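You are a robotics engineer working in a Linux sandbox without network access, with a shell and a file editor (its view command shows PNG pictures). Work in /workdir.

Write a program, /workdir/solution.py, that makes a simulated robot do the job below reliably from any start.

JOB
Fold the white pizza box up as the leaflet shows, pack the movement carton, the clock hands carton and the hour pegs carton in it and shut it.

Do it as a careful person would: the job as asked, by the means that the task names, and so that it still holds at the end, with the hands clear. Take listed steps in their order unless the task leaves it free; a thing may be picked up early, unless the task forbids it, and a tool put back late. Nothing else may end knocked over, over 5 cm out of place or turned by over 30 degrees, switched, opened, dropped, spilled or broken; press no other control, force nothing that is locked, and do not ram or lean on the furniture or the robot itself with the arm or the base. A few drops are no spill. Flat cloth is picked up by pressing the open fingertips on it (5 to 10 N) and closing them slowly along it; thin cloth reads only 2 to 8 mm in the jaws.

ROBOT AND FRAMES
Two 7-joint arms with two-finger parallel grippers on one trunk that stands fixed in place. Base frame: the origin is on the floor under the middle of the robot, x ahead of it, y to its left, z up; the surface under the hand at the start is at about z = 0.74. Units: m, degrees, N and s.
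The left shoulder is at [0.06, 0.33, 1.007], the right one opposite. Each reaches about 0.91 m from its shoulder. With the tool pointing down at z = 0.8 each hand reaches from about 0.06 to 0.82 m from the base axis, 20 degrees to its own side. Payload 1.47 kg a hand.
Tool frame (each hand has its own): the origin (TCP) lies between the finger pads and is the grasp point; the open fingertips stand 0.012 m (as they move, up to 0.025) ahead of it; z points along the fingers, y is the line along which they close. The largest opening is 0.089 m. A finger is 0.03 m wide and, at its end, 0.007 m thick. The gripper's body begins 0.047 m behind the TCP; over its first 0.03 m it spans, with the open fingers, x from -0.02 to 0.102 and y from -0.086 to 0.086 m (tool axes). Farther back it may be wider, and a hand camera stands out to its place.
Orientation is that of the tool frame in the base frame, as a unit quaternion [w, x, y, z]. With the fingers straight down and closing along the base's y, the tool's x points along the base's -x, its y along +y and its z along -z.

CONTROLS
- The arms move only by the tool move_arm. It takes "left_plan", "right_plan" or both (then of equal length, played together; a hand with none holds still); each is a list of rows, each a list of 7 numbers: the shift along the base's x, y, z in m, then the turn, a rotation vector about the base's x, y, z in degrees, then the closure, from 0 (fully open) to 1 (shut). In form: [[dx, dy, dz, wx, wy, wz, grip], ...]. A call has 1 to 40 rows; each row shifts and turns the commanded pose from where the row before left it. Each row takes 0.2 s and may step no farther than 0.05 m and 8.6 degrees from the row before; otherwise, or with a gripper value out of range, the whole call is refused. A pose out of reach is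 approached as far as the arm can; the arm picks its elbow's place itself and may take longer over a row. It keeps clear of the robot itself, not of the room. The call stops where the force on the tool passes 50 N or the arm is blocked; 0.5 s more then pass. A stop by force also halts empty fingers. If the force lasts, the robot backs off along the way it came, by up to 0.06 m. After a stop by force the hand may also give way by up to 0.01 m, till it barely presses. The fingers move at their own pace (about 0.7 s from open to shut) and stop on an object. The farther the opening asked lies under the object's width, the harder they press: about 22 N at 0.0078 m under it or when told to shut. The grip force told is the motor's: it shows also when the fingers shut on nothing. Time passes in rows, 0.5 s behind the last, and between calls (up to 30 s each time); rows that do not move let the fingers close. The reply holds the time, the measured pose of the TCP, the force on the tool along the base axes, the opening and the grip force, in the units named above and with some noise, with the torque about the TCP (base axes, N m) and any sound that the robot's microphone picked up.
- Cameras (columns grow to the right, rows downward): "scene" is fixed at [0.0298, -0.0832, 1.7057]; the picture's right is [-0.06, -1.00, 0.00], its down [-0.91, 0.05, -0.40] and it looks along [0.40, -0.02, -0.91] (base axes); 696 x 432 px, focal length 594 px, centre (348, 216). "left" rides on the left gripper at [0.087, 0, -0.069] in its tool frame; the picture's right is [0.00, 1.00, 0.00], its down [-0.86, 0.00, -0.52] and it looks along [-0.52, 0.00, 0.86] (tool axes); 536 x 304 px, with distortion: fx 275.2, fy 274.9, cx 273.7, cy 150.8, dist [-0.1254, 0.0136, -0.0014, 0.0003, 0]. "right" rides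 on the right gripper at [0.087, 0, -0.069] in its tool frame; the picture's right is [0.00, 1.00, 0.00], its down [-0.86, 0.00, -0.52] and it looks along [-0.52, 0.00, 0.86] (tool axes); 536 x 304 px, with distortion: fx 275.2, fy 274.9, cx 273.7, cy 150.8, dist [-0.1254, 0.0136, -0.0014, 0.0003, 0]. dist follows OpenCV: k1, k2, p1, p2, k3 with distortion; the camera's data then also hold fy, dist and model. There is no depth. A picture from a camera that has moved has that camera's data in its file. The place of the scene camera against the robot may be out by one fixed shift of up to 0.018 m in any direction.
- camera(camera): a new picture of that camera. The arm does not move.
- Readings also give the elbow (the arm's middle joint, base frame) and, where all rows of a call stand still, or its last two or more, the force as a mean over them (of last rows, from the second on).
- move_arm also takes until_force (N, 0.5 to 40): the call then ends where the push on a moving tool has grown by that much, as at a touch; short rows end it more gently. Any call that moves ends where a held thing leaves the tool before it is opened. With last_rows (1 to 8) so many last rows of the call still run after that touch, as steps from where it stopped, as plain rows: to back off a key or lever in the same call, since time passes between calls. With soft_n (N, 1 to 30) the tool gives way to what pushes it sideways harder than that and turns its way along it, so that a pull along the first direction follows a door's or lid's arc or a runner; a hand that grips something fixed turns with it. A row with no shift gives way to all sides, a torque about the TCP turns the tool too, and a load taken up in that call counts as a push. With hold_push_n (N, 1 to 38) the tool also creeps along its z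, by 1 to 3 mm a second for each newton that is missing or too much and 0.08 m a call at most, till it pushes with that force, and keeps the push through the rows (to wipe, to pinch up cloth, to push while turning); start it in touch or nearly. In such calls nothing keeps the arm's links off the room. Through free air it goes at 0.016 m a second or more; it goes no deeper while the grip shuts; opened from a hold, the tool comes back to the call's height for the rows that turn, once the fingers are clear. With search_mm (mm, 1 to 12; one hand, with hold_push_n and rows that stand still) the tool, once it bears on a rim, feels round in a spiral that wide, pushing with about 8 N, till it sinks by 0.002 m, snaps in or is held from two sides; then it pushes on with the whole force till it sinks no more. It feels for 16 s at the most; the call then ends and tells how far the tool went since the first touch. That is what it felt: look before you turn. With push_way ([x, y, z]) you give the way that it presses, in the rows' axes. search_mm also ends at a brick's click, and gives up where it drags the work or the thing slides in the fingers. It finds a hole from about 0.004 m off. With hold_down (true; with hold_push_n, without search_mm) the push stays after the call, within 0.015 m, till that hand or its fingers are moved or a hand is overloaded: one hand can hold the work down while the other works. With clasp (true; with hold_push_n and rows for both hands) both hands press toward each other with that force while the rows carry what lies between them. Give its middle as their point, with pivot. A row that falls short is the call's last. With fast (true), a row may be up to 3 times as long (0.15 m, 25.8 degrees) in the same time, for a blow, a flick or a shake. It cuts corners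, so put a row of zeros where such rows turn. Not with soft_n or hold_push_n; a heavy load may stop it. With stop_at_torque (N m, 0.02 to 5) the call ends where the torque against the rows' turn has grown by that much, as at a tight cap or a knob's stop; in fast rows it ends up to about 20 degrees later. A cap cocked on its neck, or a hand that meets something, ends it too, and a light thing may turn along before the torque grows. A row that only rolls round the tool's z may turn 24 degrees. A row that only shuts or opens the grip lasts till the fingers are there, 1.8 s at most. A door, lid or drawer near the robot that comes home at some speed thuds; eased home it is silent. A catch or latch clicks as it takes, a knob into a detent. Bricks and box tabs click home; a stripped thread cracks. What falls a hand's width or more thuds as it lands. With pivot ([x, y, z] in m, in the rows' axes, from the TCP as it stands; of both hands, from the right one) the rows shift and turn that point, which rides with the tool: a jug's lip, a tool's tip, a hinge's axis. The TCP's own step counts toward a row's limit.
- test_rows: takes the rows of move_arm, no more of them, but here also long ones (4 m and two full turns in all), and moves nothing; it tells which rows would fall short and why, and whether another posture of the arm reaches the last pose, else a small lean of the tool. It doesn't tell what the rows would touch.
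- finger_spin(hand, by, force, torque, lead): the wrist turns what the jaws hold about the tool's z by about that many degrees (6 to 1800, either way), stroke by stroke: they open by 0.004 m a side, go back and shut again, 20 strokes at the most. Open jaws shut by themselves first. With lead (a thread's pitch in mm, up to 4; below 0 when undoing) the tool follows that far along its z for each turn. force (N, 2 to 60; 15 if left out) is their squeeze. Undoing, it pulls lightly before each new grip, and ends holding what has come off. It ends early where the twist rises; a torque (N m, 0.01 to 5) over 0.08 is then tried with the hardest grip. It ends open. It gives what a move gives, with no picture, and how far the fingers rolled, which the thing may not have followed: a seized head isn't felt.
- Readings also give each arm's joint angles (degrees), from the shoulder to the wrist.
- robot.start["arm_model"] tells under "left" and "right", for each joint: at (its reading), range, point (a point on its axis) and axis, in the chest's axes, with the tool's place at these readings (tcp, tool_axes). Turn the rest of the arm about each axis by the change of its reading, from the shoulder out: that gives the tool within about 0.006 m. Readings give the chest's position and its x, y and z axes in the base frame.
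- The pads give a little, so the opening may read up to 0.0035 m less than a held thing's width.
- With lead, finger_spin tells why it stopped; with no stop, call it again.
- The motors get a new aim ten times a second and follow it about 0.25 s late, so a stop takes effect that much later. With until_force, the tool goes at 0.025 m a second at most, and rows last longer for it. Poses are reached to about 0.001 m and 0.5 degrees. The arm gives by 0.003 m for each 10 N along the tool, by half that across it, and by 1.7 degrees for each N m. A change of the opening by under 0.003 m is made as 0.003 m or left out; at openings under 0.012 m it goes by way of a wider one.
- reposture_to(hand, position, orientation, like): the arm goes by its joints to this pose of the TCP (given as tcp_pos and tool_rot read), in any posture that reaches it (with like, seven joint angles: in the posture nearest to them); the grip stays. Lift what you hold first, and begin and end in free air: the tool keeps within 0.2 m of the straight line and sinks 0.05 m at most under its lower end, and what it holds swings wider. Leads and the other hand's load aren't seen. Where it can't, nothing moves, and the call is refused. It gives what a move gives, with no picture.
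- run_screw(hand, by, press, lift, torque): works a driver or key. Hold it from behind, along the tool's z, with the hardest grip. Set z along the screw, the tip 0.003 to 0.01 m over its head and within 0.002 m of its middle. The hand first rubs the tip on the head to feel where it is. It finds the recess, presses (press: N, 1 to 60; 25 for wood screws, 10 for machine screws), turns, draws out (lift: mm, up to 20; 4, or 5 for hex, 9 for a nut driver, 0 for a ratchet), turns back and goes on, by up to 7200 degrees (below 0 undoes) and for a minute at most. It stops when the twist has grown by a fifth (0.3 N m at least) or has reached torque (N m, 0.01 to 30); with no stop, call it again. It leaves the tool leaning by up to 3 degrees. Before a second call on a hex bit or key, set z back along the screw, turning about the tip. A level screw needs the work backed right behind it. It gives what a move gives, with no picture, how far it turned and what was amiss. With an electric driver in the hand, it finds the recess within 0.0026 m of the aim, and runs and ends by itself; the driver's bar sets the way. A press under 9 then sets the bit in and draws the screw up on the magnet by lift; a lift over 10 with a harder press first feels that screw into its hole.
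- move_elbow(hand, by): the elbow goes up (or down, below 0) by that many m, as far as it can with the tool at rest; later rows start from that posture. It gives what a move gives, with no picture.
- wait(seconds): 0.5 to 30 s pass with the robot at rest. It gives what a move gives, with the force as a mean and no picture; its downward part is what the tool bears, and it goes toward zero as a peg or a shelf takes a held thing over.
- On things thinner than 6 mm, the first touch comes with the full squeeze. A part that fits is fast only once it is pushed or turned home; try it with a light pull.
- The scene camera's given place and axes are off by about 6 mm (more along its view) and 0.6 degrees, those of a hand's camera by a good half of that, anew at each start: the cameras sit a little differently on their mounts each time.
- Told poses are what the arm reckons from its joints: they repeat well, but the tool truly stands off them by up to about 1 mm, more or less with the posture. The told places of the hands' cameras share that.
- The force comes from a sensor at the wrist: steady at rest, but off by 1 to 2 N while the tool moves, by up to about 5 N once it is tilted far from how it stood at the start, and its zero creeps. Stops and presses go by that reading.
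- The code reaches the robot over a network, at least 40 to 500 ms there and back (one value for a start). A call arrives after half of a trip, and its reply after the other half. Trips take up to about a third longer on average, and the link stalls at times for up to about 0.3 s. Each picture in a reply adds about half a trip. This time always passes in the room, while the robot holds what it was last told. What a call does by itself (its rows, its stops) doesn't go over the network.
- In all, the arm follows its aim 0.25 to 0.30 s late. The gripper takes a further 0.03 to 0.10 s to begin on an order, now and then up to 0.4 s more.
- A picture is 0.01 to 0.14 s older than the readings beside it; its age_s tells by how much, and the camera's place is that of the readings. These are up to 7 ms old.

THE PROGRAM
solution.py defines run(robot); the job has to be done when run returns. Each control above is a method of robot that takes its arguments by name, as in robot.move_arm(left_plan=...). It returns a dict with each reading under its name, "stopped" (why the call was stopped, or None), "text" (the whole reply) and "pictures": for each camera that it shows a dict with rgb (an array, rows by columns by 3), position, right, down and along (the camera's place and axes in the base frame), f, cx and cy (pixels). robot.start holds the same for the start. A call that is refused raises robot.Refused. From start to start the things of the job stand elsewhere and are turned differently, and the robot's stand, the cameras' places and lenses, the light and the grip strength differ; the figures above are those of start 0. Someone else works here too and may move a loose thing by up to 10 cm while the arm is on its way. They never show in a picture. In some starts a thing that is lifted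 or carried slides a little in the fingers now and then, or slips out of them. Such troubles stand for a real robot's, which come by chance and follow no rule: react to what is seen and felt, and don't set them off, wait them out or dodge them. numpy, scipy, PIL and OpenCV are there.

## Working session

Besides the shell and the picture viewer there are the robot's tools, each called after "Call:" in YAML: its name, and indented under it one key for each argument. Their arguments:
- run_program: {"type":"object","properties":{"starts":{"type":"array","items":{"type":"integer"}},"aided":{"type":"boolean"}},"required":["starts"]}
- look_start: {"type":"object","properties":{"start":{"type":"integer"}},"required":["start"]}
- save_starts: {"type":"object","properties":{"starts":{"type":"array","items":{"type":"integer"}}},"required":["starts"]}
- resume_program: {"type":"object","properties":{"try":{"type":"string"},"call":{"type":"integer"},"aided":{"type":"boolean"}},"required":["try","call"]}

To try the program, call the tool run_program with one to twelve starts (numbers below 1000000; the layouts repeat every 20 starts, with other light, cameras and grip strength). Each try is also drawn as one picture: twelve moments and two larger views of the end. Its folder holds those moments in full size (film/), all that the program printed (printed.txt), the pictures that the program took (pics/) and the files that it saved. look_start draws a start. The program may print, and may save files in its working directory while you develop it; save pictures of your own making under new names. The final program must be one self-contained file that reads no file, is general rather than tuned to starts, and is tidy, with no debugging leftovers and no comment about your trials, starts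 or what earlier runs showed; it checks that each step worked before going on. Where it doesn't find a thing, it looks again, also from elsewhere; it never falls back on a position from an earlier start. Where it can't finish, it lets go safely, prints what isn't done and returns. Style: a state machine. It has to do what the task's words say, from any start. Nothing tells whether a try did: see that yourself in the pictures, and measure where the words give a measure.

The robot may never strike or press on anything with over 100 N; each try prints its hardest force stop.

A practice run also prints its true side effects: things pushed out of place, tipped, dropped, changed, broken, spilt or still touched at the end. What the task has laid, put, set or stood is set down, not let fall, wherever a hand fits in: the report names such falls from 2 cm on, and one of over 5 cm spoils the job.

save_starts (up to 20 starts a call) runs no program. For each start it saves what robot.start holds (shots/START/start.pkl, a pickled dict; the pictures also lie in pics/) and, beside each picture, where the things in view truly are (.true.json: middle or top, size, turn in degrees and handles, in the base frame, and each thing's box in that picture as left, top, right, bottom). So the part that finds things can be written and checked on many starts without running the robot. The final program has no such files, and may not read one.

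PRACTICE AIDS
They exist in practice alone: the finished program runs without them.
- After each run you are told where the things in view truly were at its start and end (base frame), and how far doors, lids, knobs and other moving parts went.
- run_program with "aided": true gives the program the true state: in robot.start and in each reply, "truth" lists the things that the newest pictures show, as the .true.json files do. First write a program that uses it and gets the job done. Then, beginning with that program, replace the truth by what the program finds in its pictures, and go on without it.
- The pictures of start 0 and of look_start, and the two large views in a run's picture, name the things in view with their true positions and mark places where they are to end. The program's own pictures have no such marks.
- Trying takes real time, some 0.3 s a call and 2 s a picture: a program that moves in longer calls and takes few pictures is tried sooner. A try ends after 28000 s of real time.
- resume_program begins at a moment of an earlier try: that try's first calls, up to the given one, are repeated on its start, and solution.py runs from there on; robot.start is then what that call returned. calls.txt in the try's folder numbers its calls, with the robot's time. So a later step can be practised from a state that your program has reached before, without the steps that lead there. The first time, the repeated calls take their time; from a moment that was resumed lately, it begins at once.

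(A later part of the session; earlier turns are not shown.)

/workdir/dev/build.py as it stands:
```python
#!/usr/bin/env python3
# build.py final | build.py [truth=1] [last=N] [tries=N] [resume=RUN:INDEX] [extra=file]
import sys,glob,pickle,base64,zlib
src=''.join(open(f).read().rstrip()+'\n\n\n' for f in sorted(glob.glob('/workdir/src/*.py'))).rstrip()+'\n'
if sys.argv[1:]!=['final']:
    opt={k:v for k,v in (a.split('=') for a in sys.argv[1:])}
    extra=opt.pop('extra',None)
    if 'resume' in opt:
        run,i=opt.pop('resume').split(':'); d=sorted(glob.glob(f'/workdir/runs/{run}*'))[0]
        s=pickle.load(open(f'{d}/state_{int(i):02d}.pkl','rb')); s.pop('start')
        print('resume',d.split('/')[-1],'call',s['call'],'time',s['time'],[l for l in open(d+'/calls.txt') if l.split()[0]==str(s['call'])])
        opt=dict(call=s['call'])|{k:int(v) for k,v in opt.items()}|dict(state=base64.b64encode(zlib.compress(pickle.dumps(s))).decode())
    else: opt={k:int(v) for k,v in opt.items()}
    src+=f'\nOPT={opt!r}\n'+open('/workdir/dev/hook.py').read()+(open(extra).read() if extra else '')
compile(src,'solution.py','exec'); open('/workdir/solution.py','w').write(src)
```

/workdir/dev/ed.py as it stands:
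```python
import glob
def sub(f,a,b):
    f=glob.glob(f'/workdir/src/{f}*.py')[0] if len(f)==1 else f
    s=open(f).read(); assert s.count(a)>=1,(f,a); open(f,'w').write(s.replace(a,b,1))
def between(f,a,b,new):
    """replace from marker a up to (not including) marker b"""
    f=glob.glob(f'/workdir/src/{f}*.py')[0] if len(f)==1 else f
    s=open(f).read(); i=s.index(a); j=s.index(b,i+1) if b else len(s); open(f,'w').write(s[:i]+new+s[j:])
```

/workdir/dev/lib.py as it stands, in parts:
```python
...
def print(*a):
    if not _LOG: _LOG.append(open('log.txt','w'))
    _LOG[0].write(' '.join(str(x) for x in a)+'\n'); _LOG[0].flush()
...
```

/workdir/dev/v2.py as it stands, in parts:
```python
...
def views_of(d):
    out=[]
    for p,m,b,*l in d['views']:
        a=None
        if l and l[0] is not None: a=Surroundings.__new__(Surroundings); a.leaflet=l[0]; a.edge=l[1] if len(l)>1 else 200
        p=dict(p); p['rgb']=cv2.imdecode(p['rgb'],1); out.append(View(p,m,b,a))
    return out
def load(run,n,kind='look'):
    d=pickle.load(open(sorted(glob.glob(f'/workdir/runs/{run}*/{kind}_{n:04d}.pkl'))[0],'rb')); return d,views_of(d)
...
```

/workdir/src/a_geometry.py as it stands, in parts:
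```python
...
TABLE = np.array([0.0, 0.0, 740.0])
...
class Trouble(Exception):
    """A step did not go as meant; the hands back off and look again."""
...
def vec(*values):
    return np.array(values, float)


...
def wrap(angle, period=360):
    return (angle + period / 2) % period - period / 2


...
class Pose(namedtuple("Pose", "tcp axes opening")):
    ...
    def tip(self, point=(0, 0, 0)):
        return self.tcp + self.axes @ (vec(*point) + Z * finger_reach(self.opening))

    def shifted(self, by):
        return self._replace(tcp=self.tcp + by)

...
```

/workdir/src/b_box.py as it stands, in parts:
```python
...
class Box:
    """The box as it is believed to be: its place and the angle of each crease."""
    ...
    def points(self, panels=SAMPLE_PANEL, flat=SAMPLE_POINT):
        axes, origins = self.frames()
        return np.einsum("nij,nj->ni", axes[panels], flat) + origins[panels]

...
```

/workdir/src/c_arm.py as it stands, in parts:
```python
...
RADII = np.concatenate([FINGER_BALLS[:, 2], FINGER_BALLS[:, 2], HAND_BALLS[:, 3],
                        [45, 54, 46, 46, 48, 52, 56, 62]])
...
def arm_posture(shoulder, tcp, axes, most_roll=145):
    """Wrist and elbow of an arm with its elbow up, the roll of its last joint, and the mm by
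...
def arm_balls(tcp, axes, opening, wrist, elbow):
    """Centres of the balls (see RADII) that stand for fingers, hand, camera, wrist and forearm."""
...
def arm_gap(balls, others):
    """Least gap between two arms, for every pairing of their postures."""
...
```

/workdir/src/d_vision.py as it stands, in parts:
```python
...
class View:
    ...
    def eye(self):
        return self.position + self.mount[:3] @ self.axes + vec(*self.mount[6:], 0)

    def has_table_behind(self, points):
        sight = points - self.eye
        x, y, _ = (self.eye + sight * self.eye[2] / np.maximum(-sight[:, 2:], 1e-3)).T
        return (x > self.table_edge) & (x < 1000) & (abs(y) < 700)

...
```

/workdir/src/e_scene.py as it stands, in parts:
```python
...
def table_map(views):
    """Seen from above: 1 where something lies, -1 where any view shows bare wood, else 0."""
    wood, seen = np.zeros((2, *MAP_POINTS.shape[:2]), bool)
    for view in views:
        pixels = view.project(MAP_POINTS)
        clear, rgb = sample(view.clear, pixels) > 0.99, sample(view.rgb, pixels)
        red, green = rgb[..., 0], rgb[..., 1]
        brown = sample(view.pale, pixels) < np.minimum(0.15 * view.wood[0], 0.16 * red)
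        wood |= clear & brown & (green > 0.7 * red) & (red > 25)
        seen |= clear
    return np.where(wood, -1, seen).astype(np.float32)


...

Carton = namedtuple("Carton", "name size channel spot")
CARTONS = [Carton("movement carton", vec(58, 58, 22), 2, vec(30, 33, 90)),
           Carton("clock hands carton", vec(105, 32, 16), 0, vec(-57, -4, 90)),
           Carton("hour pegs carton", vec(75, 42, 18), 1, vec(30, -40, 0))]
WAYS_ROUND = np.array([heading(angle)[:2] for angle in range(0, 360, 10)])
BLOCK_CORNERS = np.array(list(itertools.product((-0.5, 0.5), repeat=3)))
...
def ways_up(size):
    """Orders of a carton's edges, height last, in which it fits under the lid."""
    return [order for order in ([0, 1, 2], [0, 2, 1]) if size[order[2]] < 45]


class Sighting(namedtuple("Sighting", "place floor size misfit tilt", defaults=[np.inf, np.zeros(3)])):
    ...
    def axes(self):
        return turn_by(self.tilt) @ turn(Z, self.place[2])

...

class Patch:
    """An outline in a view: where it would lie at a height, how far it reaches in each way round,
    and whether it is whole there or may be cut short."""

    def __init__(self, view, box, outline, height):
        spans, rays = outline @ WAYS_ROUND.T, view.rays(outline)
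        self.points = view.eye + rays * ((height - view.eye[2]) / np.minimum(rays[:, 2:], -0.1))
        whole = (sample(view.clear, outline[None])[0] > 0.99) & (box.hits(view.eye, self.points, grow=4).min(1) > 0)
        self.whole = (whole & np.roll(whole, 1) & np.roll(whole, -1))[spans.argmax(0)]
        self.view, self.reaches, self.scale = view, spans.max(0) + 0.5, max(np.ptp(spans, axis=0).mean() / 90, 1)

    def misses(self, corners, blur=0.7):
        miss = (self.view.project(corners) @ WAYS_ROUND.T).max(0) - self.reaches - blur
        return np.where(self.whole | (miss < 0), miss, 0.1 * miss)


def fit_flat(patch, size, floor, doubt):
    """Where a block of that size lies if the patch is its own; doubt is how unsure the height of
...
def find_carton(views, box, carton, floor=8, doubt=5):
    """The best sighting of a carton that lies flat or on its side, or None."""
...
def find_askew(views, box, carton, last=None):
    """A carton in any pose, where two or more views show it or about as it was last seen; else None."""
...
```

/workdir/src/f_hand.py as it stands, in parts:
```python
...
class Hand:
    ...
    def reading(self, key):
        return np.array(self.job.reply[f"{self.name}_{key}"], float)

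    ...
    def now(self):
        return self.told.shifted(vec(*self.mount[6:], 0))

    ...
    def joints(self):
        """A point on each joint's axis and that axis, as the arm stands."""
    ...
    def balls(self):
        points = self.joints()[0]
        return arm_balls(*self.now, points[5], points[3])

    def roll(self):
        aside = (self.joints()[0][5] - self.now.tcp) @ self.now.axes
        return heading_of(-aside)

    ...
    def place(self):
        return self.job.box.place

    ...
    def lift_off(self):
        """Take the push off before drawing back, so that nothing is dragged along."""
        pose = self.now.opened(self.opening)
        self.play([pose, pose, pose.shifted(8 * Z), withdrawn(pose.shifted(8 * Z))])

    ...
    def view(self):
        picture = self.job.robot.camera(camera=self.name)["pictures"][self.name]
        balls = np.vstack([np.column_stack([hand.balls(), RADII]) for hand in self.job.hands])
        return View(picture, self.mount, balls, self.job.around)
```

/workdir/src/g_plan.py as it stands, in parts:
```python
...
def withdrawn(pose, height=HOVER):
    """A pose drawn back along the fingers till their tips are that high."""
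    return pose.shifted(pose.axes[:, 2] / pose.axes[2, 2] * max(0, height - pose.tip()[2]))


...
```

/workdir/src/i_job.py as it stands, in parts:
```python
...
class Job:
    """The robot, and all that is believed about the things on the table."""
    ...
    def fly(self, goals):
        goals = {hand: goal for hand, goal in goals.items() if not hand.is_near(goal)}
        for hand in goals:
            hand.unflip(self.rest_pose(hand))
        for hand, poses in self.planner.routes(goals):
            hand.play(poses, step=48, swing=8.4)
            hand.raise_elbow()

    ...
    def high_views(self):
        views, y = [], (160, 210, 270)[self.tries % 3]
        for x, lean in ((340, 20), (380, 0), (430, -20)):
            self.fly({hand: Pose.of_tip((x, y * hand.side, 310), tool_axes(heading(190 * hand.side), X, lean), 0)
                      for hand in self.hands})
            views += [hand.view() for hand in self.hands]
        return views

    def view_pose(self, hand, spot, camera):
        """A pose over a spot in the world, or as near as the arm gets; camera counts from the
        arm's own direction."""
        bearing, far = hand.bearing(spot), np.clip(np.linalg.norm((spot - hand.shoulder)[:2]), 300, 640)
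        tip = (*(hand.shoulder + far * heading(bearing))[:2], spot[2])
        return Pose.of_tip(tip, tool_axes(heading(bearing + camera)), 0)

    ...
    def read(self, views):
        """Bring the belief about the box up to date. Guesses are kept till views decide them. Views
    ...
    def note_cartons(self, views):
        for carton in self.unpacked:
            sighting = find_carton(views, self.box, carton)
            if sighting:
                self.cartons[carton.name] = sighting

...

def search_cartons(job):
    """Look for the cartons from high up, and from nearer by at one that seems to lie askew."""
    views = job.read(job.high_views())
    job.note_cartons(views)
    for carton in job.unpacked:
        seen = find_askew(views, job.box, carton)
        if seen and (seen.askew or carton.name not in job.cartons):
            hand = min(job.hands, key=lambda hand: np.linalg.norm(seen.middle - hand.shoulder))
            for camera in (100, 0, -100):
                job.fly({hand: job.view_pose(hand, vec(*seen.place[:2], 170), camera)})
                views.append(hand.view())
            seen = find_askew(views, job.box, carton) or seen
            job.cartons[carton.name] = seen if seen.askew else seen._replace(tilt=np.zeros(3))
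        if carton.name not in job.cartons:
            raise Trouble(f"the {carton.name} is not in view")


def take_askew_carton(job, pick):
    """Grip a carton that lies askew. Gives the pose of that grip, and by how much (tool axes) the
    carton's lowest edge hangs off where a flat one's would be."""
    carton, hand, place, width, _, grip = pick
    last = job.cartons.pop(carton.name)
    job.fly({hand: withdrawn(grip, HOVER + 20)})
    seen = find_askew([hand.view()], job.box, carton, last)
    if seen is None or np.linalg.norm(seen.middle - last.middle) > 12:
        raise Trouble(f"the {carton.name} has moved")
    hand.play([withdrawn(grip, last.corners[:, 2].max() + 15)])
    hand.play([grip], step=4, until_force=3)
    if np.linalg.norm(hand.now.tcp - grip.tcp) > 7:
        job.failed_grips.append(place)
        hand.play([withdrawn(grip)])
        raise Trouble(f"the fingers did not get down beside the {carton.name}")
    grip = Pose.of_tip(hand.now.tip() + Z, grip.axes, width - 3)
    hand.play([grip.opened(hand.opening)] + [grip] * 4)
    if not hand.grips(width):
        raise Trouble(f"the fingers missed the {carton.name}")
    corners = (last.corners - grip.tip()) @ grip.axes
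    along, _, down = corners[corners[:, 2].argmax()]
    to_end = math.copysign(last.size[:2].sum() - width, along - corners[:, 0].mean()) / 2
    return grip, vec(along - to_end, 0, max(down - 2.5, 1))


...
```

View /workdir/v/a.png

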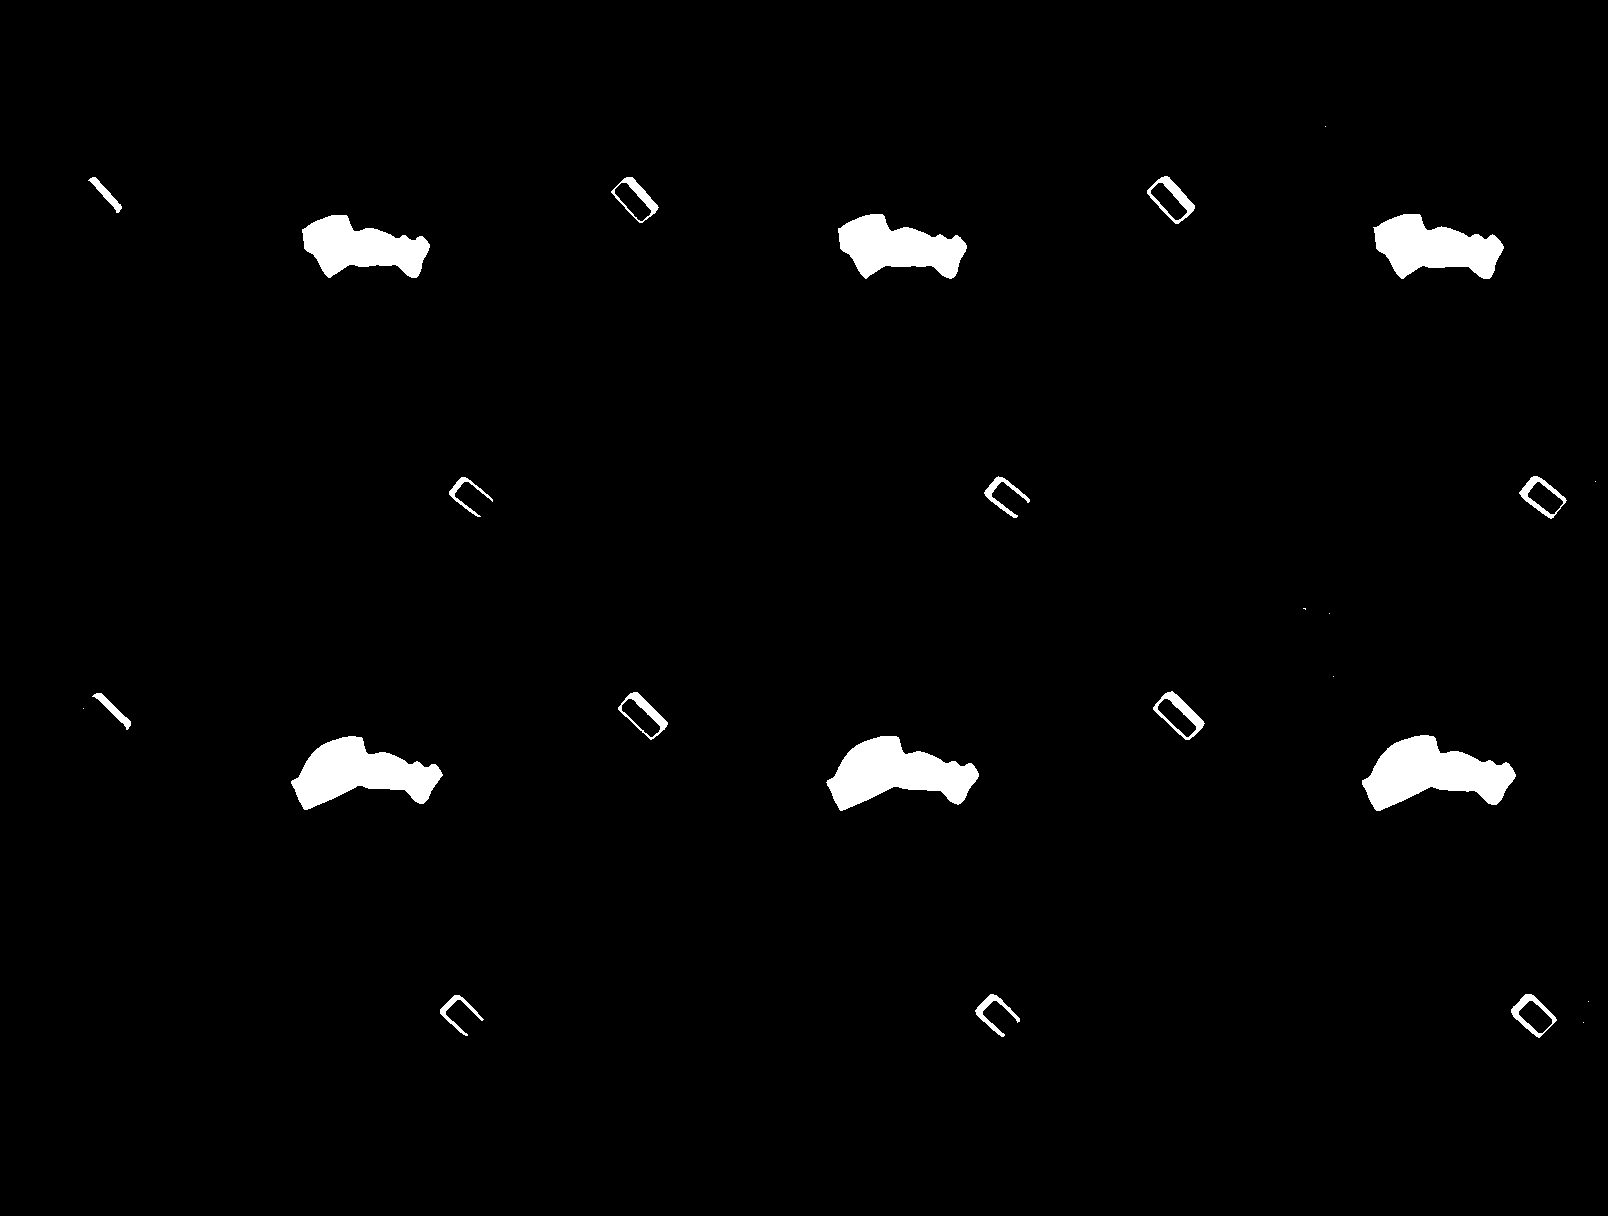

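```bash
cd /workdir/dev; export OMP_NUM_THREADS=1 OPENBLAS_NUM_THREADS=1; ls ../runs/*/carton_*.pkl | wc -l; ls ../runs/*/carton_*.pkl | cut -d/ -f3 | cut -c1-3 | uniq -c | tr '\n' ' '; ls *.py; ls ../runs | wc -l; cat > tgreen.py <<'E'
import v2
from v2 import *
K=[1.18,1.3,1.13]
def carton_outlines(view, carton):
    rgb = cv2.GaussianBlur(view.rgb, (0, 0), 0.7) + 3
    red, green, blue = np.moveaxis(rgb, -1, 0)
    mask = [(red > 1.5 * green) & (red > 1.5 * blue),
            (green > K[0] * red) & (green > 1.11 * blue),
            (blue > K[1] * red) & (blue > K[2] * green)][carton.channel] & (rgb.max(-1) > 22)
    mask = cv2.morphologyEx(mask.astype(np.uint8), cv2.MORPH_CLOSE, np.ones((3, 3)))
    for contour in cv2.findContours(mask, cv2.RETR_EXTERNAL, cv2.CHAIN_APPROX_SIMPLE)[0]:
        hull = cv2.convexHull(contour)
        if cv2.contourArea(hull) > 300:
            inside = cv2.fillConvexPoly(np.zeros_like(mask), hull, 1) > 0
            label = inside & (mask == 0) & (rgb.min(-1) > 0.6 * rgb.max(-1))
            yield hull[:, 0].astype(float), label.sum() > 0.12 * inside.sum()
v2.carton_outlines=carton_outlines
res=[]
fs=sorted(glob.glob('/workdir/runs/*/carton_*.pkl'))[int(sys.argv[1])::2]
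for f in fs:
    d=pickle.load(open(f,'rb')); c=CARTONS[2]; t=d['T'].get(c.name)
    if not t or t['tilt']>5 or 'floors' not in d: continue
    if d['carton']!=c.name: continue
    try: vs=views_of(d)
    except Exception as e: continue
    box=Box(*d['box']); true=np.array(t['centre'])*1000-TABLE
    for i,v in enumerate(vs):
        row=[]
        for k in (1.18,1.08,1.0):
            K[0]=k; s=find_carton([v],box,c,*d['floors'])
            row.append((np.nan,)*4 if s is None else (np.linalg.norm(s.place[:2]-true[:2]),abs(wrap(s.place[2]-t['yaw'],180)),s.floor-(true[2]-9),s.misfit))
        res.append((f,i,v.eye[2],true,np.array(row)))
pickle.dump(res,open(f'/tmp/green{sys.argv[1]}.pkl','wb'))
E
(time python3 tgreen.py 0) 2>&1 | tail -5 & python3 tgreen.py 1; wait
```

```text
876
      2 066       1 067       2 068       4 069       3 071       9 074      43 079     119 080     114 083     109 084     124 089       8 090      61 091       6 093     110 095     156 103       1 108       3 110       1 112 base.py
build.py
bundle.py
colour.py
comp.py
dbg.py
e1.py
e2.py
e3.py
e4.py
ed.py
elbow.py
evalcarton.py
evallid.py
evalmoved.py
evalread.py
evalsurvey.py
evaltilt.py
geo0.py
hook.py
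lib.py
mock.py
offs.py
ops.py
plan.py
rect.py
relook.py
sheet.py
t226.py
t338.py
top.py
v1.py
v2.py
v3.py
x.py
x_a.py
x_drop.py
x_forget.py
x_gap.py
x_go.py
x_lid.py
x_lim.py
x_probe.py
x_scoop.py
227
KeyError: 'box'

real	0m0.553s
user	0m0.376s
sys	0m0.050sTraceback (most recent call last):
  File "/workdir/dev/tgreen.py", line 26, in <module>
    box=Box(*d['box']); true=np.array(t['centre'])*1000-TABLE
             ~^^^^^^^
KeyError: 'box'
```

```bash
cd /workdir/dev; export OMP_NUM_THREADS=1 OPENBLAS_NUM_THREADS=1; sed -i "s/or 'floors' not in d: continue/or 'floors' not in d or 'box' not in d: continue/" tgreen.py; (time python3 tgreen.py 0) 2>&1 | tail -5 & python3 tgreen.py 1; wait; cat > /tmp/s.py <<'E'
import pickle,numpy as np
np.set_printoptions(precision=1,suppress=True,linewidth=200)
r=sum((pickle.load(open(f'/tmp/green{i}.pkl','rb')) for i in (0,1)),[])
A=np.array([x[4] for x in r]); H=np.array([x[2] for x in r])
for name,sel in (('high',H>330),('mid',(H<=330)&(H>150)),('low',H<=150)):
    for k in range(3):
        a=A[sel,k]; ok=~np.isnan(a[:,0]); a=a[ok]
        print(name,k,'n',sel.sum(),'found',ok.sum(),'pos med/90/max',np.percentile(a[:,0],[50,90,100]),'yaw',np.percentile(a[:,1],[50,90,100]),'floor',np.percentile(a[:,2],[0,10,50,90,100]),'misfit',np.percentile(a[:,3],[50,90]))
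for x in r:
    a=x[4]
    if np.isnan(a[0,0])!=np.isnan(a[2,0]) or abs(a[0,0]-a[2,0])>2.5: print(x[0][14:],x[1],round(x[2]),x[3],a[0],a[1],a[2])
E
python3 /tmp/s.py
```

```text
real	0m53.340s
user	0m49.932s
sys	0m1.366s
high 0 n 546 found 380 pos med/90/max [ 1.7  6.  33. ] yaw [ 0.7  1.7 87.9] floor [-17.8  -5.2   0.8   4.6   9.6] misfit [0.7 1.3]
high 1 n 546 found 378 pos med/90/max [ 1.7  5.8 38.9] yaw [ 0.7  1.7 87.7] floor [-20.6  -4.6   0.8   4.6   9.6] misfit [0.7 1.3]
high 2 n 546 found 376 pos med/90/max [  1.7   5.9 716.6] yaw [ 0.7  1.7 87.5] floor [-20.6  -4.6   1.    4.9  35.2] misfit [0.7 1.4]
mid 0 n 623 found 311 pos med/90/max [ 1.4  3.4 16.3] yaw [ 0.4  0.9 12.5] floor [-10.6  -5.8  -0.8   1.3   3.2] misfit [0.7 0.9]
mid 1 n 623 found 307 pos med/90/max [ 1.4  2.6 12.3] yaw [ 0.4  1.  12.9] floor [-7.1 -2.9 -0.4  1.7  4.4] misfit [0.7 0.9]
mid 2 n 623 found 308 pos med/90/max [ 1.3  3.1 12.8] yaw [ 0.5  1.8 12.8] floor [-6.7 -2.4  0.1  4.  10.8] misfit [0.7 1.7]
low 0 n 55 found 55 pos med/90/max [1.1 1.8 2.2] yaw [0.4 0.8 1.3] floor [-3.2 -2.5 -1.6  0.7  1.5] misfit [0.8 0.9]
low 1 n 55 found 55 pos med/90/max [1.2 1.8 2.2] yaw [0.4 0.9 1.8] floor [-3.4 -2.1 -1.2  0.8  1.7] misfit [0.8 1.1]
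low 2 n 55 found 54 pos med/90/max [1.2 2.  3.8] yaw [0.5 1.1 3.3] floor [-3.2 -1.7 -0.2  1.6 12.4] misfit [0.8 1.1]
083_start22/carton_0028.pkl 8 243 [447. 159.  21.] [ 5.2  0.2 -5.3  0.7] [ 2.2  0.6 -2.9  0.6] [ 1.1  0.6 -2.   0.6]
083_start26/carton_0415.pkl 0 216 [532. -99.  12.] [ 3.8  0.8 -4.   0.9] [ 2.4  1.  -1.3  0.6] [0.8 0.1 1.3 0.6]
083_start31/carton_0029.pkl 10 244 [433. 142.  21.] [ 1.8  0.7 -0.9  0.8] [3.6 1.4 3.9 1.1] [4.6 1.1 4.8 1. ]
083_start47/carton_0026.pkl 8 238 [372. 215.  21.] [ 1.   0.8 -1.6  0.4] [5.9 0.6 1.8 0.7] [7.4 1.9 3.5 1. ]
083_start47/carton_0397.pkl 0 211 [ 509. -179.   12.] [ 4.4  0.6 -7.7  0.9] [ 2.6  0.2 -3.7  0.8] [ 1.6  0.1 -0.   0.6]
084_start22/carton_0028.pkl 8 244 [447. 159.  21.] [ 6.1  0.2 -5.9  0.7] [ 2.8  0.4 -3.3  0.6] [ 0.7  0.1 -1.4  0.6]
084_start22/carton_0028.pkl 10 242 [447. 159.  21.] [ 1.6  0.9 -0.5  0.8] [3.6 0.7 1.3 0.9] [6.4 0.7 3.8 1.1]
084_start3/carton_0025.pkl 8 241 [386. 191.  21.] [0.8 0.1 1.4 0.6] [2.9 0.3 3.6 0.7] [4.  0.4 4.6 0.8]
084_start34/carton_0471.pkl 0 160 [ 443. -251.   74.] [ 0.7  0.5 -2.4  0.9] [ 0.7  1.1 -1.1  0.9] [4.8 4.  9.8 2.4]
084_start8/carton_0391.pkl 0 155 [ 518. -137.   75.] [ 1.2  0.1 -0.3  0.8] [1.7 0.1 0.4 0.7] [3.7 3.1 5.  2.2]
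089_start57/carton_0027.pkl 10 243 [522. 123.  21.] [1.2 1.2 1.1 0.7] [1.2 1.2 1.1 0.7] [4.  0.8 4.3 1. ]
089_start59/carton_0028.pkl 5 365 [466.  17.  21.] [nan nan nan nan] [nan nan nan nan] [660.5  83.6  35.2   2.4]
091_start52/carton_0707.pkl 0 425 [383. -91.  60.] [ 9.5  1.2 -9.2  2.8] [nan nan nan nan] [nan nan nan nan]
091_start52/carton_0707.pkl 1 413 [383. -91.  60.] [  6.3   2.3 -12.1   2.2] [ 1.4  1.2 -2.8  2.7] [nan nan nan nan]
091_start52/carton_0707.pkl 3 392 [383. -91.  60.] [ 4.2  0.8 -7.9  2.5] [ 2.2  0.8 -3.6  2.9] [1.  0.5 0.9 3. ]
095_start58/carton_0028.pkl 8 244 [518. 190.  21.] [1.4 0.4 0.2 0.6] [1.4 0.4 0.3 0.6] [5.7 1.3 6.  1. ]
095_start79/carton_0029.pkl 9 240 [466.  17.  21.] [16.3  2.6 -6.7  1.3] [12.3  3.5 -4.7  1.3] [ 9.2  3.4 -3.2  1.3]
103_start143/carton_0031.pkl 8 239 [386. 191.  21.] [ 1.   0.5 -1.6  0.4] [2.7 0.  0.5 0.5] [3.8 0.1 1.7 0.6]
103_start152/carton_0425.pkl 0 105 [518. 140.  21.] [ 1.9  0.  -2.3  0.8] [ 1.9  0.2 -2.   0.9] [nan nan nan nan]
103_start79/carton_0029.pkl 9 240 [466.  17.  21.] [nan nan nan nan] [nan nan nan nan] [12.8  4.9 -4.3  1.3]
080_start41/carton_0028.pkl 10 245 [564. 125.  21.] [ 5.4  0.1 -6.4  2.3] [2.6 0.3 1.3 1.1] [2.7 0.3 1.3 1.1]
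080_start42/carton_0028.pkl 8 246 [447. 159.  21.] [ 4.1  0.8 -3.9  0.5] [ 0.8  0.5 -1.3  0.6] [1.  0.6 0.3 0.6]
080_start42/carton_0028.pkl 10 246 [447. 159.  21.] [ 1.8  1.4 -0.2  1. ] [3.2 1.  1.1 0.8] [4.7 1.  2.5 0.9]
080_start48/carton_0026.pkl 4 370 [631. 254.  21.] [1.  0.5 1.2 0.7] [1.6 2.8 2.8 0.8] [ 7.3  0.8 10.6  1.1]
080_start48/carton_0026.pkl 5 371 [631. 254.  21.] [ 5.2  2.  -4.6  1.3] [ 4.7  1.7 -4.   1.4] [nan nan nan nan]
080_start48/carton_0026.pkl 8 245 [631. 254.  21.] [3.6 0.2 3.2 1.1] [nan nan nan nan] [nan nan nan nan]
080_start48/carton_0026.pkl 10 245 [631. 254.  21.] [ 9.4  6.9 -7.4  2.1] [nan nan nan nan] [nan nan nan nan]
083_start34/carton_0027.pkl 10 244 [538.  69.  21.] [0.8 0.6 1.1 0.5] [1.5 0.1 3.2 0.6] [8.8 1.  9.6 1. ]
083_start34/carton_0471.pkl 0 428 [534.  43.  21.] [ 1.6  1.  -2.2  0.8] [0.6 0.7 1.3 0.8] [4.6 0.6 7.7 1.3]
083_start34/carton_0471.pkl 1 425 [534.  43.  21.] [ 3.1  1.7 -2.5  0.6] [ 1.1  1.7 -0.8  0.7] [6.3 3.  5.6 1.1]
084_start1/carton_0028.pkl 10 243 [564. 125.  21.] [4.6 0.2 3.1 1.3] [6.4 0.8 4.4 1.3] [nan nan nan nan]
084_start34/carton_0027.pkl 8 244 [538.  69.  21.] [0.2 0.3 2.6 0.6] [1.3 0.2 3.8 0.7] [3.4 0.5 5.8 0.8]
084_start34/carton_0027.pkl 10 244 [538.  69.  21.] [1.7 1.  0.8 0.5] [0.7 0.5 2.9 0.6] [4.6 0.1 6.6 0.9]
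084_start8/carton_0028.pkl 5 361 [631. 254.  21.] [16.4 18.8 -4.4  1.9] [16.4 18.9 -4.4  1.9] [19.1 25.2 -5.3  2. ]
084_start8/carton_0028.pkl 8 238 [631. 254.  21.] [3.  0.2 1.7 1. ] [nan nan nan nan] [nan nan nan nan]
089_start58/carton_0029.pkl 8 244 [518. 190.  21.] [1.6 0.5 1.1 0.6] [1.6 0.5 1.1 0.6] [6.  1.8 6.5 1.1]
089_start62/carton_0029.pkl 8 248 [447. 159.  21.] [ 7.8  0.6 -5.9  0.7] [ 2.6  1.5 -1.9  0.6] [0.6 0.7 0.  0.6]
089_start74/carton_0029.pkl 8 247 [538.  69.  21.] [2.1 0.6 1.  0.6] [3.2 0.2 2.2 0.6] [5.8 0.2 4.8 0.8]
089_start74/carton_0029.pkl 10 245 [538.  69.  21.] [1.3 0.8 0.3 0.6] [2.9 0.5 2.2 0.7] [3.9 0.4 3.2 0.7]
091_start52/carton_0549.pkl 8 251 [518. 140.  21.] [1.3 0.2 1.4 0.4] [2.2 0.  2.4 0.5] [4.4 0.2 4.5 0.7]
091_start52/carton_0713.pkl 0 425 [383. -91.  60.] [ 9.5  1.2 -9.2  2.8] [nan nan nan nan] [nan nan nan nan]
091_start52/carton_0713.pkl 1 413 [383. -91.  60.] [  6.3   2.3 -12.1   2.2] [ 1.4  1.2 -2.8  2.7] [nan nan nan nan]
091_start52/carton_0713.pkl 3 392 [383. -91.  60.] [ 4.2  0.8 -7.9  2.5] [ 2.2  0.8 -3.6  2.9] [1.  0.5 0.9 3. ]
093_start30/carton_0030.pkl 5 366 [485. 165.  21.] [ 33.   26.1 -16.    2.6] [ 38.9  33.  -20.6   2.8] [ 38.9  33.  -20.6   2.8]
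095_start59/carton_0028.pkl 5 366 [466.  17.  21.] [nan nan nan nan] [nan nan nan nan] [716.6  82.6   5.4   1.3]
095_start82/carton_0029.pkl 8 246 [447. 159.  21.] [10.4  1.2 -7.2  0.9] [ 5.9  0.3 -3.4  0.6] [ 3.1  0.1 -1.1  0.9]
095_start82/carton_0029.pkl 10 247 [447. 159.  21.] [ 6.1  1.9 -3.9  0.8] [0.7 1.8 0.9 1. ] [1.1 1.6 2.5 1.1]
095_start91/carton_0029.pkl 8 249 [433. 142.  21.] [ 4.5  0.2 -2.8  0.6] [ 1.8  0.6 -0.4  0.8] [2.  0.5 2.3 0.9]
095_start91/carton_0029.pkl 10 248 [433. 142.  21.] [ 4.8  0.5 -2.7  0.9] [1.  0.7 1.7 1.1] [1.  0.7 1.9 1.1]
103_start141/carton_0027.pkl 10 245 [564. 125.  21.] [1.3 0.2 2.1 1. ] [3.2 0.  3.9 1.2] [6.2 0.6 6.8 1.6]
103_start148/carton_0027.pkl 3 404 [631. 254.  21.] [ 6.4  1.9 -5.5  1.4] [17.4 56.3 -8.8  2.5] [18.8 70.1 -6.2  1.5]
103_start148/carton_0027.pkl 4 367 [631. 254.  21.] [3.1 1.  3.2 0.7] [3.1 0.7 3.4 0.8] [11.   0.6 14.1  1.4]
103_start154/carton_0028.pkl 10 239 [538.  69.  21.] [0.8 0.7 1.6 0.6] [3.2 0.9 3.7 0.6] [5.6 0.3 6.  0.7]
112_start246/carton_0027.pkl 5 367 [613. 227.  21.] [ 4.5  2.3 -3.8  1.4] [ 3.5  2.  -3.2  1.4] [nan nan nan nan]
```

```bash
cd /workdir; cat runs/114_start336/printed.txt | cut -c1-330; awk '$1>=335 && $1<=368' runs/114_start336/calls.txt | cut -c1-260; cat src/c_arm.py; cat dev/x_gap.py dev/x_go.py | head -70
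```

```text
raise the far wing: the left hand fell short in row 7 (row 7: the arm would meet the other arm; short by 0.015 m and 0.0 degrees)
backing off: the left hand fell short in row 1 (row 1: the arm would meet the other arm; short by 0.004 m and 0.0 degrees)
backing off: the left hand fell short in row 1 (row 1: the arm would meet the other arm; short by 0.011 m and 0.0 degrees)
raise the far wing: the left hand fell short in row 2 (row 2: the arm would meet the other arm; short by 0.0 m and 4.0 degrees)
raise the far wing: there is no room to work
raise the far wing: there is no room to work
raise the far wing: there is no room to work
raise the far wing: there is no room to work
raise the far wing: there is no room to work
raise the far wing: there is no room to work
Not done: raise the far wing, raise the lid's flap, pack the first carton, pack the second carton, pack the third carton, crease the back wall, shut the lid, take the hands away
335 620.2 s move_arm
336 623.0 s move_arm
337 624.5 s move_arm
338 626.3 s move_arm
339 627.7 s move_arm
340 628.9 s move_arm
341 632.2 s move_arm
342 634.4 s move_arm
343 636.0 s wait
344 637.0 s move_arm
345 638.0 s move_arm
346 638.0 s camera
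347 639.6 s move_arm
348 643.1 s move_arm
349 645.3 s move_arm
350 646.3 s move_arm
351 647.2 s move_arm
352 648.2 s move_arm
353 649.2 s move_arm
354 650.2 s move_arm
355 654.8 s wait
356 656.3 s move_arm
357 657.3 s move_arm
358 658.3 s move_arm
359 658.4 s camera
360 661.0 s move_arm
361 662.5 s move_arm
362 663.3 s move_arm
363 672.7 s move_arm
# ---------------------------------------------------------------- the arms' shape and reach

UPPER_ARM, FOREARM, FOREARM_BEND = 297.7, 351.1, 12.75
WRIST_BACK, WRIST_ASIDE = 247, 76
HAND_BALLS = np.array([(0, 28, -92, 38), (0, -28, -92, 38), (0, 0, -135, 44), (0, 0, -185, 44),
                       (0, 0, -235, 48), (90, 0, -80, 30), (55, 0, -120, 24)], float)
FINGER_BALLS = np.array([(4, -8, 17), (6, -30, 18), (10, -52, 18), (28, -74, 20)], float)
RADII = np.concatenate([FINGER_BALLS[:, 2], FINGER_BALLS[:, 2], HAND_BALLS[:, 3],
                        [45, 54, 46, 46, 48, 52, 56, 62]])
HAND = 2 * len(FINGER_BALLS) + len(HAND_BALLS)  # the balls up to here belong to the hand


def arm_posture(shoulder, tcp, axes, most_roll=145):
    """Wrist and elbow of an arm with its elbow up, the roll of its last joint, and the mm by
    which the arm is from being stretched, folded up or so straight at the wrist that it may flip."""
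    along = axes[..., 2]
    back = tcp - WRIST_BACK * along
    across = unit(np.cross(Z, back - shoulder))
    aside = unit(np.cross(across, along))
    wrist = back + WRIST_ASIDE * aside
    span = np.linalg.norm(wrist - shoulder, axis=-1)
    way = unit(wrist - shoulder)
    ahead = np.clip((span ** 2 + UPPER_ARM ** 2 - FOREARM ** 2) / (2 * span), -UPPER_ARM, UPPER_ARM)
    up = unit(Z - way * way[..., 2:])
    elbow = shoulder + way * ahead[..., None] + up * np.sqrt(UPPER_ARM ** 2 - ahead ** 2)[..., None]
    forearm = unit(wrist - elbow)
    bend = np.degrees(np.arctan2(-dot(forearm, aside), dot(forearm, along))) + FOREARM_BEND
    roll = np.degrees(np.arctan2(-dot(aside, axes[..., 1]), -dot(aside, axes[..., 0])))
    slack = np.minimum.reduce([UPPER_ARM + FOREARM - 8 - span, span - 160, 2 * (most_roll - abs(roll)),
                               np.interp(bend, (-90, -25, 4, 14, 90), (-130, -4, 4, 24, 180)),
                               np.linalg.norm((wrist - shoulder)[..., :2], axis=-1) - 140])
    return wrist, elbow, roll, slack


def arm_balls(tcp, axes, opening, wrist, elbow):
    """Centres of the balls (see RADII) that stand for fingers, hand, camera, wrist and forearm."""
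    opening = np.asarray(opening, float)[..., None]
    aside, ahead = opening / 2 + FINGER_BALLS[:, 0], finger_reach(opening) + FINGER_BALLS[:, 1]
    fingers = [np.stack([0 * aside, s * aside, ahead], -1) for s in (1, -1)]
    hand = np.broadcast_to(HAND_BALLS[:, :3], opening.shape[:-1] + (len(HAND_BALLS), 3))
    local = np.concatenate([*fingers, hand], -2)
    motor = wrist + 50 * unit(np.cross(axes[..., 2], wrist - tcp))
    shares = np.linspace(0, 1, len(RADII) - HAND - 1)[:, None]
    forearm = wrist[..., None, :] * (1 - shares) + elbow[..., None, :] * shares
    return np.concatenate([tcp[..., None, :] + local @ np.swapaxes(axes, -1, -2), motor[..., None, :], forearm], -2)


def arm_gap(balls, others):
    """Least gap between two arms, for every pairing of their postures."""
    a, b = balls.reshape(-1, 3), others.reshape(-1, 3)
    squares = dot(a, a)[:, None] + dot(b, b) - 2 * a @ b.T
    gaps = np.sqrt(squares.clip(0)).reshape(-1, len(RADII), len(b) // len(RADII), len(RADII))
    return (gaps - RADII[:, None, None] - RADII).min((1, 3))



def run(robot):
    job=Job(robot); L,R=job.hands; rng=np.random.default_rng(1); out=[]
    job.fly({hand: Pose.of_tip((400,230*hand.side,200),tool_axes(heading(0)),0) for hand in job.hands})
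    def rnd(hand,tip):
        while True:
            p=Pose.of_tip(tip,tool_axes(heading(rng.uniform(0,360)),heading(rng.uniform(0,360)),rng.choice([0,0,12,24,35])),rng.choice([0,0,80]))
            if arm_posture(hand.shoulder,*p[:2])[3]>10: return p
            tip=tip+rng.normal(0,3,3)*(1,1,0)
    def rows(hand,poses):
        last=hand.now; r=[]
        for p in poses:
            r.append([*map(float,[*(p.tcp-last.tcp)/1000,*turn_of(p.axes@last.axes.T),1-p.opening/FULL_OPENING])]); last=p
        return r
    def go(hand,p):
        s=sweep(hand.now,p,hand.roll()-arm_posture(hand.shoulder,*p[:2])[2]); return [s[len(s)//4],s[len(s)//2],s[3*len(s)//4],p]
    B=lambda h,p: arm_balls(*p,*arm_posture(h.shoulder,*p[:2])[:2])
    t0=time.time()
    while len(out)<260:
        c=vec(rng.uniform(380,520),rng.uniform(-250,-50),10); w=heading(90+rng.uniform(-80,80))
        r=rnd(R,c); l=rnd(L,c+w*150+Z*rng.choice([0,30,110]))
        ds=np.arange(200,-150,-2); g=np.array([arm_gap(B(L,l.shifted(w*d)),B(R,r))[0,0] for d in ds])
        if g[0]<85 or g.min()>-10: continue
        d0,d1=ds[np.argmax(g<80)],ds[np.argmax(g<-10)]
        path=[l.shifted(w*d) for d in np.linspace(d0,d1,34)]
        if min(arm_posture(L.shoulder,*p[:2])[3] for p in path)<5: continue
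        lp=[L.now.opened(0)]*3+go(L,path[0])+path[1:]; rp=go(R,r)[1:]; rp+=[r]*(len(lp)-len(rp))
        try: rep=robot.test_rows(left_plan=rows(L,lp),right_plan=rows(R,rp))
        except robot.Refused as e: print('refused',e); break
        if len(out)<3: print(rep['text'][:700])
        out.append(([tuple(p) for p in lp],tuple(r),rep['text']))
    pickle.dump(out,open('gaps.pkl','wb')); print(time.time()-t0)

_ji2=Job.__init__
def _ji3(self,robot):
    _ji2(self,robot)
    if 'index' in OPT: STATES[:]=[x for x in STATES if _ALL.index(x.name)>=OPT['index']]
    for h in self.hands:
        h.holding=bool(h.reading('force')[2]>8); h.opening=round(min(h.told.opening,FULL_OPENING)) if h.told.opening>1 else 0
    self.let_go(); sync(self)
Job.__init__=_ji3
```

```bash
cd /workdir; ls runs/114_start336/ runs/114_start336/film; ls runs/114_start336/pics | tail -12; grep -n "def overbend" -A32 src/h_folds.py; grep -n "def lift_flap" -A25 src/h_folds.py; grep -l "other arm" runs/*/printed.txt
```

```text
runs/114_start336/:
calls.txt
film
film.png
pics
printed.txt
solution.py

runs/114_start336/film:
00_0s.png
01_29s.png
02_65s.png
03_89s.png
04_120s.png
05_152s.png
06_210s.png
07_271s.png
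08_346s.png
09_431s.png
10_562s.png
11_673s.png
366_right.json
366_right.png
370_left.json
370_left.png
371_right.json
371_right.png
378_right.json
378_right.png
391_right.json
391_right.png
405_right.json
405_right.png
111:def overbend(hand, flap, goal, most):
112-    """Bend a raised flap on to goal degrees, with at most so much force, and let it spring back."""
113-    hand.move([raised(flap.press_pose(15), 75)])
114-    hand.lower_to(flap.press_pose(15))
115-    hand.move([flap.press_pose(angle) for angle in np.linspace(15, min(135, goal), 9)[1:]])
116-    for _ in range(7):
117-        angle = flap.pressed_angle(hand)
118-        if angle > goal - 1.5 or hand.force[2] > most:
119-            break
120-        hand.shift(flap.press_pose(min(goal + 1, angle + 9)).tcp - hand.pose.tcp, step=3)
121-    inward = flap.along(flap.pressed_angle(hand) + 90)
122-    if hand.force @ inward < -7:
123-        hand.move([hand.pose.shifted(hand.give(7 * inward)).opened(0)])
124-    hand.job.call("wait", seconds=4)
125-    reached = flap.pressed_angle(hand)
126-    hand.move([flap.press_pose(angle) for angle in np.linspace(reached, min(reached, 85), 6)[1:]])
127-    hand.shift(45 * Z)
128-    return reached
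129-
130-
131-class Ear(namedtuple("Ear", "across end camera")):
132-    """An ear of a standing side: across points to that side, end to the ear."""
133-
134-    def pose(self, angle):
135-        """The shut fingers behind the ear. At first they lean away from the side, so as not to push
136-        it over; then they rise, to carry the ear over the floor's slots."""
137-        along = self.end * cos(angle) - self.across * sin(angle)
138-        inward = -self.across * cos(angle) - self.end * sin(angle)
139-        axes = tool_axes(self.camera, self.across, ramp(angle, (45, 90), (12, 0)))
140-        depth = FINGER_HALF * abs(inward @ axes[:, 0]) + FINGER_THICK * abs(inward @ axes[:, 1]) + HALF_CARD
141-        spot = 96.5 * self.across + 88 * self.end + 36 * along - depth * inward
142-        return press_at(spot + Z * ramp(angle, (50, 115), (6, 23)), axes)
143-
98:def lift_flap(hand, flap, scoop, top):
99-    """Take a flap off the table and bend it up to top degrees."""
100-    first = math.degrees(3.2 / flap.length)
101-    get_under(hand, flap, scoop, [
102-        flap.under_pose(flap.underside(angle, flap.length), scoop, ramp(angle, (first, 22), (scoop.lean, 12)),
103-                        ramp(angle, (first, 46), (3, 7.2)), ramp(angle, (first, 30), (1, 0)))
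104-        for angle in np.linspace(first, 46, 14)])
105-    hand.move([flap.arc_pose(angle).shifted(hand.give(ramp(angle, (36, 125), (6, 4.5)) * flap.along(angle + 90)))
106-               for angle in np.linspace(46, top, 9)[1:]])
107-    hand.job.call("wait", seconds=1)
108-    hand.shift(15 * flap.out + 45 * Z)
109-
110-
111-def overbend(hand, flap, goal, most):
112-    """Bend a raised flap on to goal degrees, with at most so much force, and let it spring back."""
113-    hand.move([raised(flap.press_pose(15), 75)])
114-    hand.lower_to(flap.press_pose(15))
115-    hand.move([flap.press_pose(angle) for angle in np.linspace(15, min(135, goal), 9)[1:]])
116-    for _ in range(7):
117-        angle = flap.pressed_angle(hand)
118-        if angle > goal - 1.5 or hand.force[2] > most:
119-            break
120-        hand.shift(flap.press_pose(min(goal + 1, angle + 9)).tcp - hand.pose.tcp, step=3)
121-    inward = flap.along(flap.pressed_angle(hand) + 90)
122-    if hand.force @ inward < -7:
123-        hand.move([hand.pose.shifted(hand.give(7 * inward)).opened(0)])
runs/069_start2/printed.txt
runs/071_start11/printed.txt
runs/079_start31/printed.txt
runs/083_start25/printed.txt
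runs/099_start80/printed.txt
runs/114_start336/printed.txt
```

```bash
cd /workdir/dev; cat > /tmp/e.py <<'E'
from ed import *
sub('e','''Carton = namedtuple("Carton", "name size channel spot")
CARTONS = [Carton("movement carton", vec(58, 58, 22), 2, vec(30, 33, 90)),
           Carton("clock hands carton", vec(105, 32, 16), 0, vec(-57, -4, 90)),
           Carton("hour pegs carton", vec(75, 42, 18), 1, vec(30, -40, 0))]
''','''# A hue tells by what factor one channel (the 0) outshines the other two. The later, laxer hues
# hold on to a thin rim that blurs into the wood.
Carton = namedtuple("Carton", "name size hues spot")
CARTONS = [Carton("movement carton", vec(58, 58, 22), [vec(1.3, 1.13, 0), vec(1.1, 1.1, 0)], vec(30, 33, 90)),
           Carton("clock hands carton", vec(105, 32, 16), [vec(0, 1.5, 1.5)], vec(-57, -4, 90)),
           Carton("hour pegs carton", vec(75, 42, 18), [vec(1.18, 0, 1.11), vec(1, 0, 1.11)], vec(30, -40, 0))]
''')
between('e','def carton_outlines','class Patch','''def carton_outlines(view, carton, laxness=0, least=300):
    """Outlines (pixels) of the patches of the carton's colour, and whether they carry a pale label."""
    rgb = cv2.GaussianBlur(view.rgb, (0, 0), 0.7) + 3
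    sure, mask = ((rgb[..., hue.argmin()] > np.maximum((rgb * hue).max(-1), 22)).astype(np.uint8)
                  for hue in (carton.hues[0], carton.hues[laxness]))
    mask = cv2.morphologyEx(mask, cv2.MORPH_CLOSE, np.ones((3, 3)))
    for contour in cv2.findContours(mask, cv2.RETR_EXTERNAL, cv2.CHAIN_APPROX_SIMPLE)[0]:
        hull = cv2.convexHull(contour)
        if cv2.contourArea(hull) > least:
            inside = cv2.fillConvexPoly(np.zeros_like(mask), hull, 1) > 0
            label = inside & (mask == 0) & (rgb.min(-1) > 0.6 * rgb.max(-1))
            if sure[inside].sum() > least / 10:
                yield hull[:, 0].astype(float), label.sum() > 0.12 * inside.sum()


''')
sub('e','''    for view in views:
        for outline, labelled in carton_outlines(view, carton):
            for size in carton.size[ways_up(carton.size)[:2 - labelled]]:
                sighting = fit_flat(Patch(view, box, outline, floor + 0.6 * size[2]), size, floor, doubt)
                sightings.append(sighting._replace(misfit=sighting.misfit + 1.2 * (not labelled)))
''','''    for view, laxness in itertools.product(views, range(len(carton.hues))):
        for outline, labelled in carton_outlines(view, carton, laxness):
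            for size in carton.size[ways_up(carton.size)[:2 - labelled]]:
                sighting = fit_flat(Patch(view, box, outline, floor + 0.6 * size[2]), size, floor, doubt)
                sightings.append(sighting._replace(misfit=sighting.misfit + 1.2 * (not labelled) + 0.2 * laxness))
''')
s=open('/workdir/src/e_scene.py').read().rstrip()+'''


def colour_spots(views, box, carton):
    """Places where the views show something of the carton's colour that is no larger than it."""
    patches = [Patch(view, box, outline, 12) for view in views for outline, _ in carton_outlines(view, carton, -1, 60)]
    spots = []
    for patch in sorted(patches, key=lambda patch: -patch.whole.sum()):
        spot = patch.points.mean(0)
        small = np.linalg.norm(patch.points - spot, axis=1).max() < 0.9 * carton.size[0]
        if (small and patch.whole.any() and patch.view.has_table_behind(spot[None])[0]
                and all(np.linalg.norm(spot - other) > 70 for other in spots)):
            spots.append(spot)
    return spots
'''
open('/workdir/src/e_scene.py','w').write(s)
between('i','def search_cartons','def take_askew_carton','''def close_views(job, spot):
    hand, views = min(job.hands, key=lambda hand: np.linalg.norm(spot - hand.shoulder)), []
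    for camera in (100, 0, -100):
        job.fly({hand: job.view_pose(hand, vec(*spot[:2], 170), camera)})
        views.append(hand.view())
    return views


def search_cartons(job):
    """Look for the cartons from high up. For one that does not plainly lie flat, look from nearer
    by at each spot where it may be."""
    views = job.read(job.high_views())
    job.note_cartons(views)
    for carton in job.unpacked:
        rough = find_askew(views, job.box, carton)
        if carton.name in job.cartons and not (rough and rough.askew):
            continue
        for spot in [rough.middle] if rough else colour_spots(views, job.box, carton)[:4]:
            close = close_views(job, spot)
            seen = (find_askew(views + close, job.box, carton) or find_askew(close, job.box, carton)
                    or find_carton(close, job.box, carton) or rough)
            if seen:
                job.cartons[carton.name] = seen if seen.askew else seen._replace(tilt=np.zeros(3))
                break
        else:
            raise Trouble(f"the {carton.name} is not in view")


''')
E
PYTHONPATH=. python3 /tmp/e.py; grep -n "channel" ../src/*.py
cat > x_probe2.py <<'E'

def run(robot):
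    job=Job(robot); L,R=job.hands
    def show(t):
        g=np.linalg.norm(L.balls()[:,None]-R.balls()[None],axis=-1)-RADII[:,None]-RADII; i,j=np.unravel_index(g.argmin(),g.shape)
        M=lambda h: arm_balls(*h.now,*arm_posture(h.shoulder,*h.now[:2])[:2])
        print(t,'gap',g.min().round(),i,j,'model gap',arm_gap(M(L),M(R)).round())
        for h in job.hands: print('  ',h.name,h.now.tip(),'z',(h.now.axes[:,2]*100).round(),'x',(h.now.axes[:,0]*100).round(),h.reading('joint angles'),'elbow',h.joints()[0][3],arm_posture(h.shoulder,*h.now[:2])[1],'roll',h.roll(),arm_posture(h.shoulder,*h.now[:2])[2:])
    show('start'); L.opening=0; R.opening=0
    p=withdrawn(L.now.shifted(8*Z)); print('planned',arm_gap(arm_balls(*p,*arm_posture(L.shoulder,*p[:2])[:2]),R.balls()))
    try: L.lift_off()
    except Trouble as t: print(t)
    show('after')
E
cd ..; python3 dev/build.py extra=dev/x_probe2.py
```

```text
../src/e_scene.py:121:# A hue tells by what factor one channel (the 0) outshines the other two. The later, laxer hues
```

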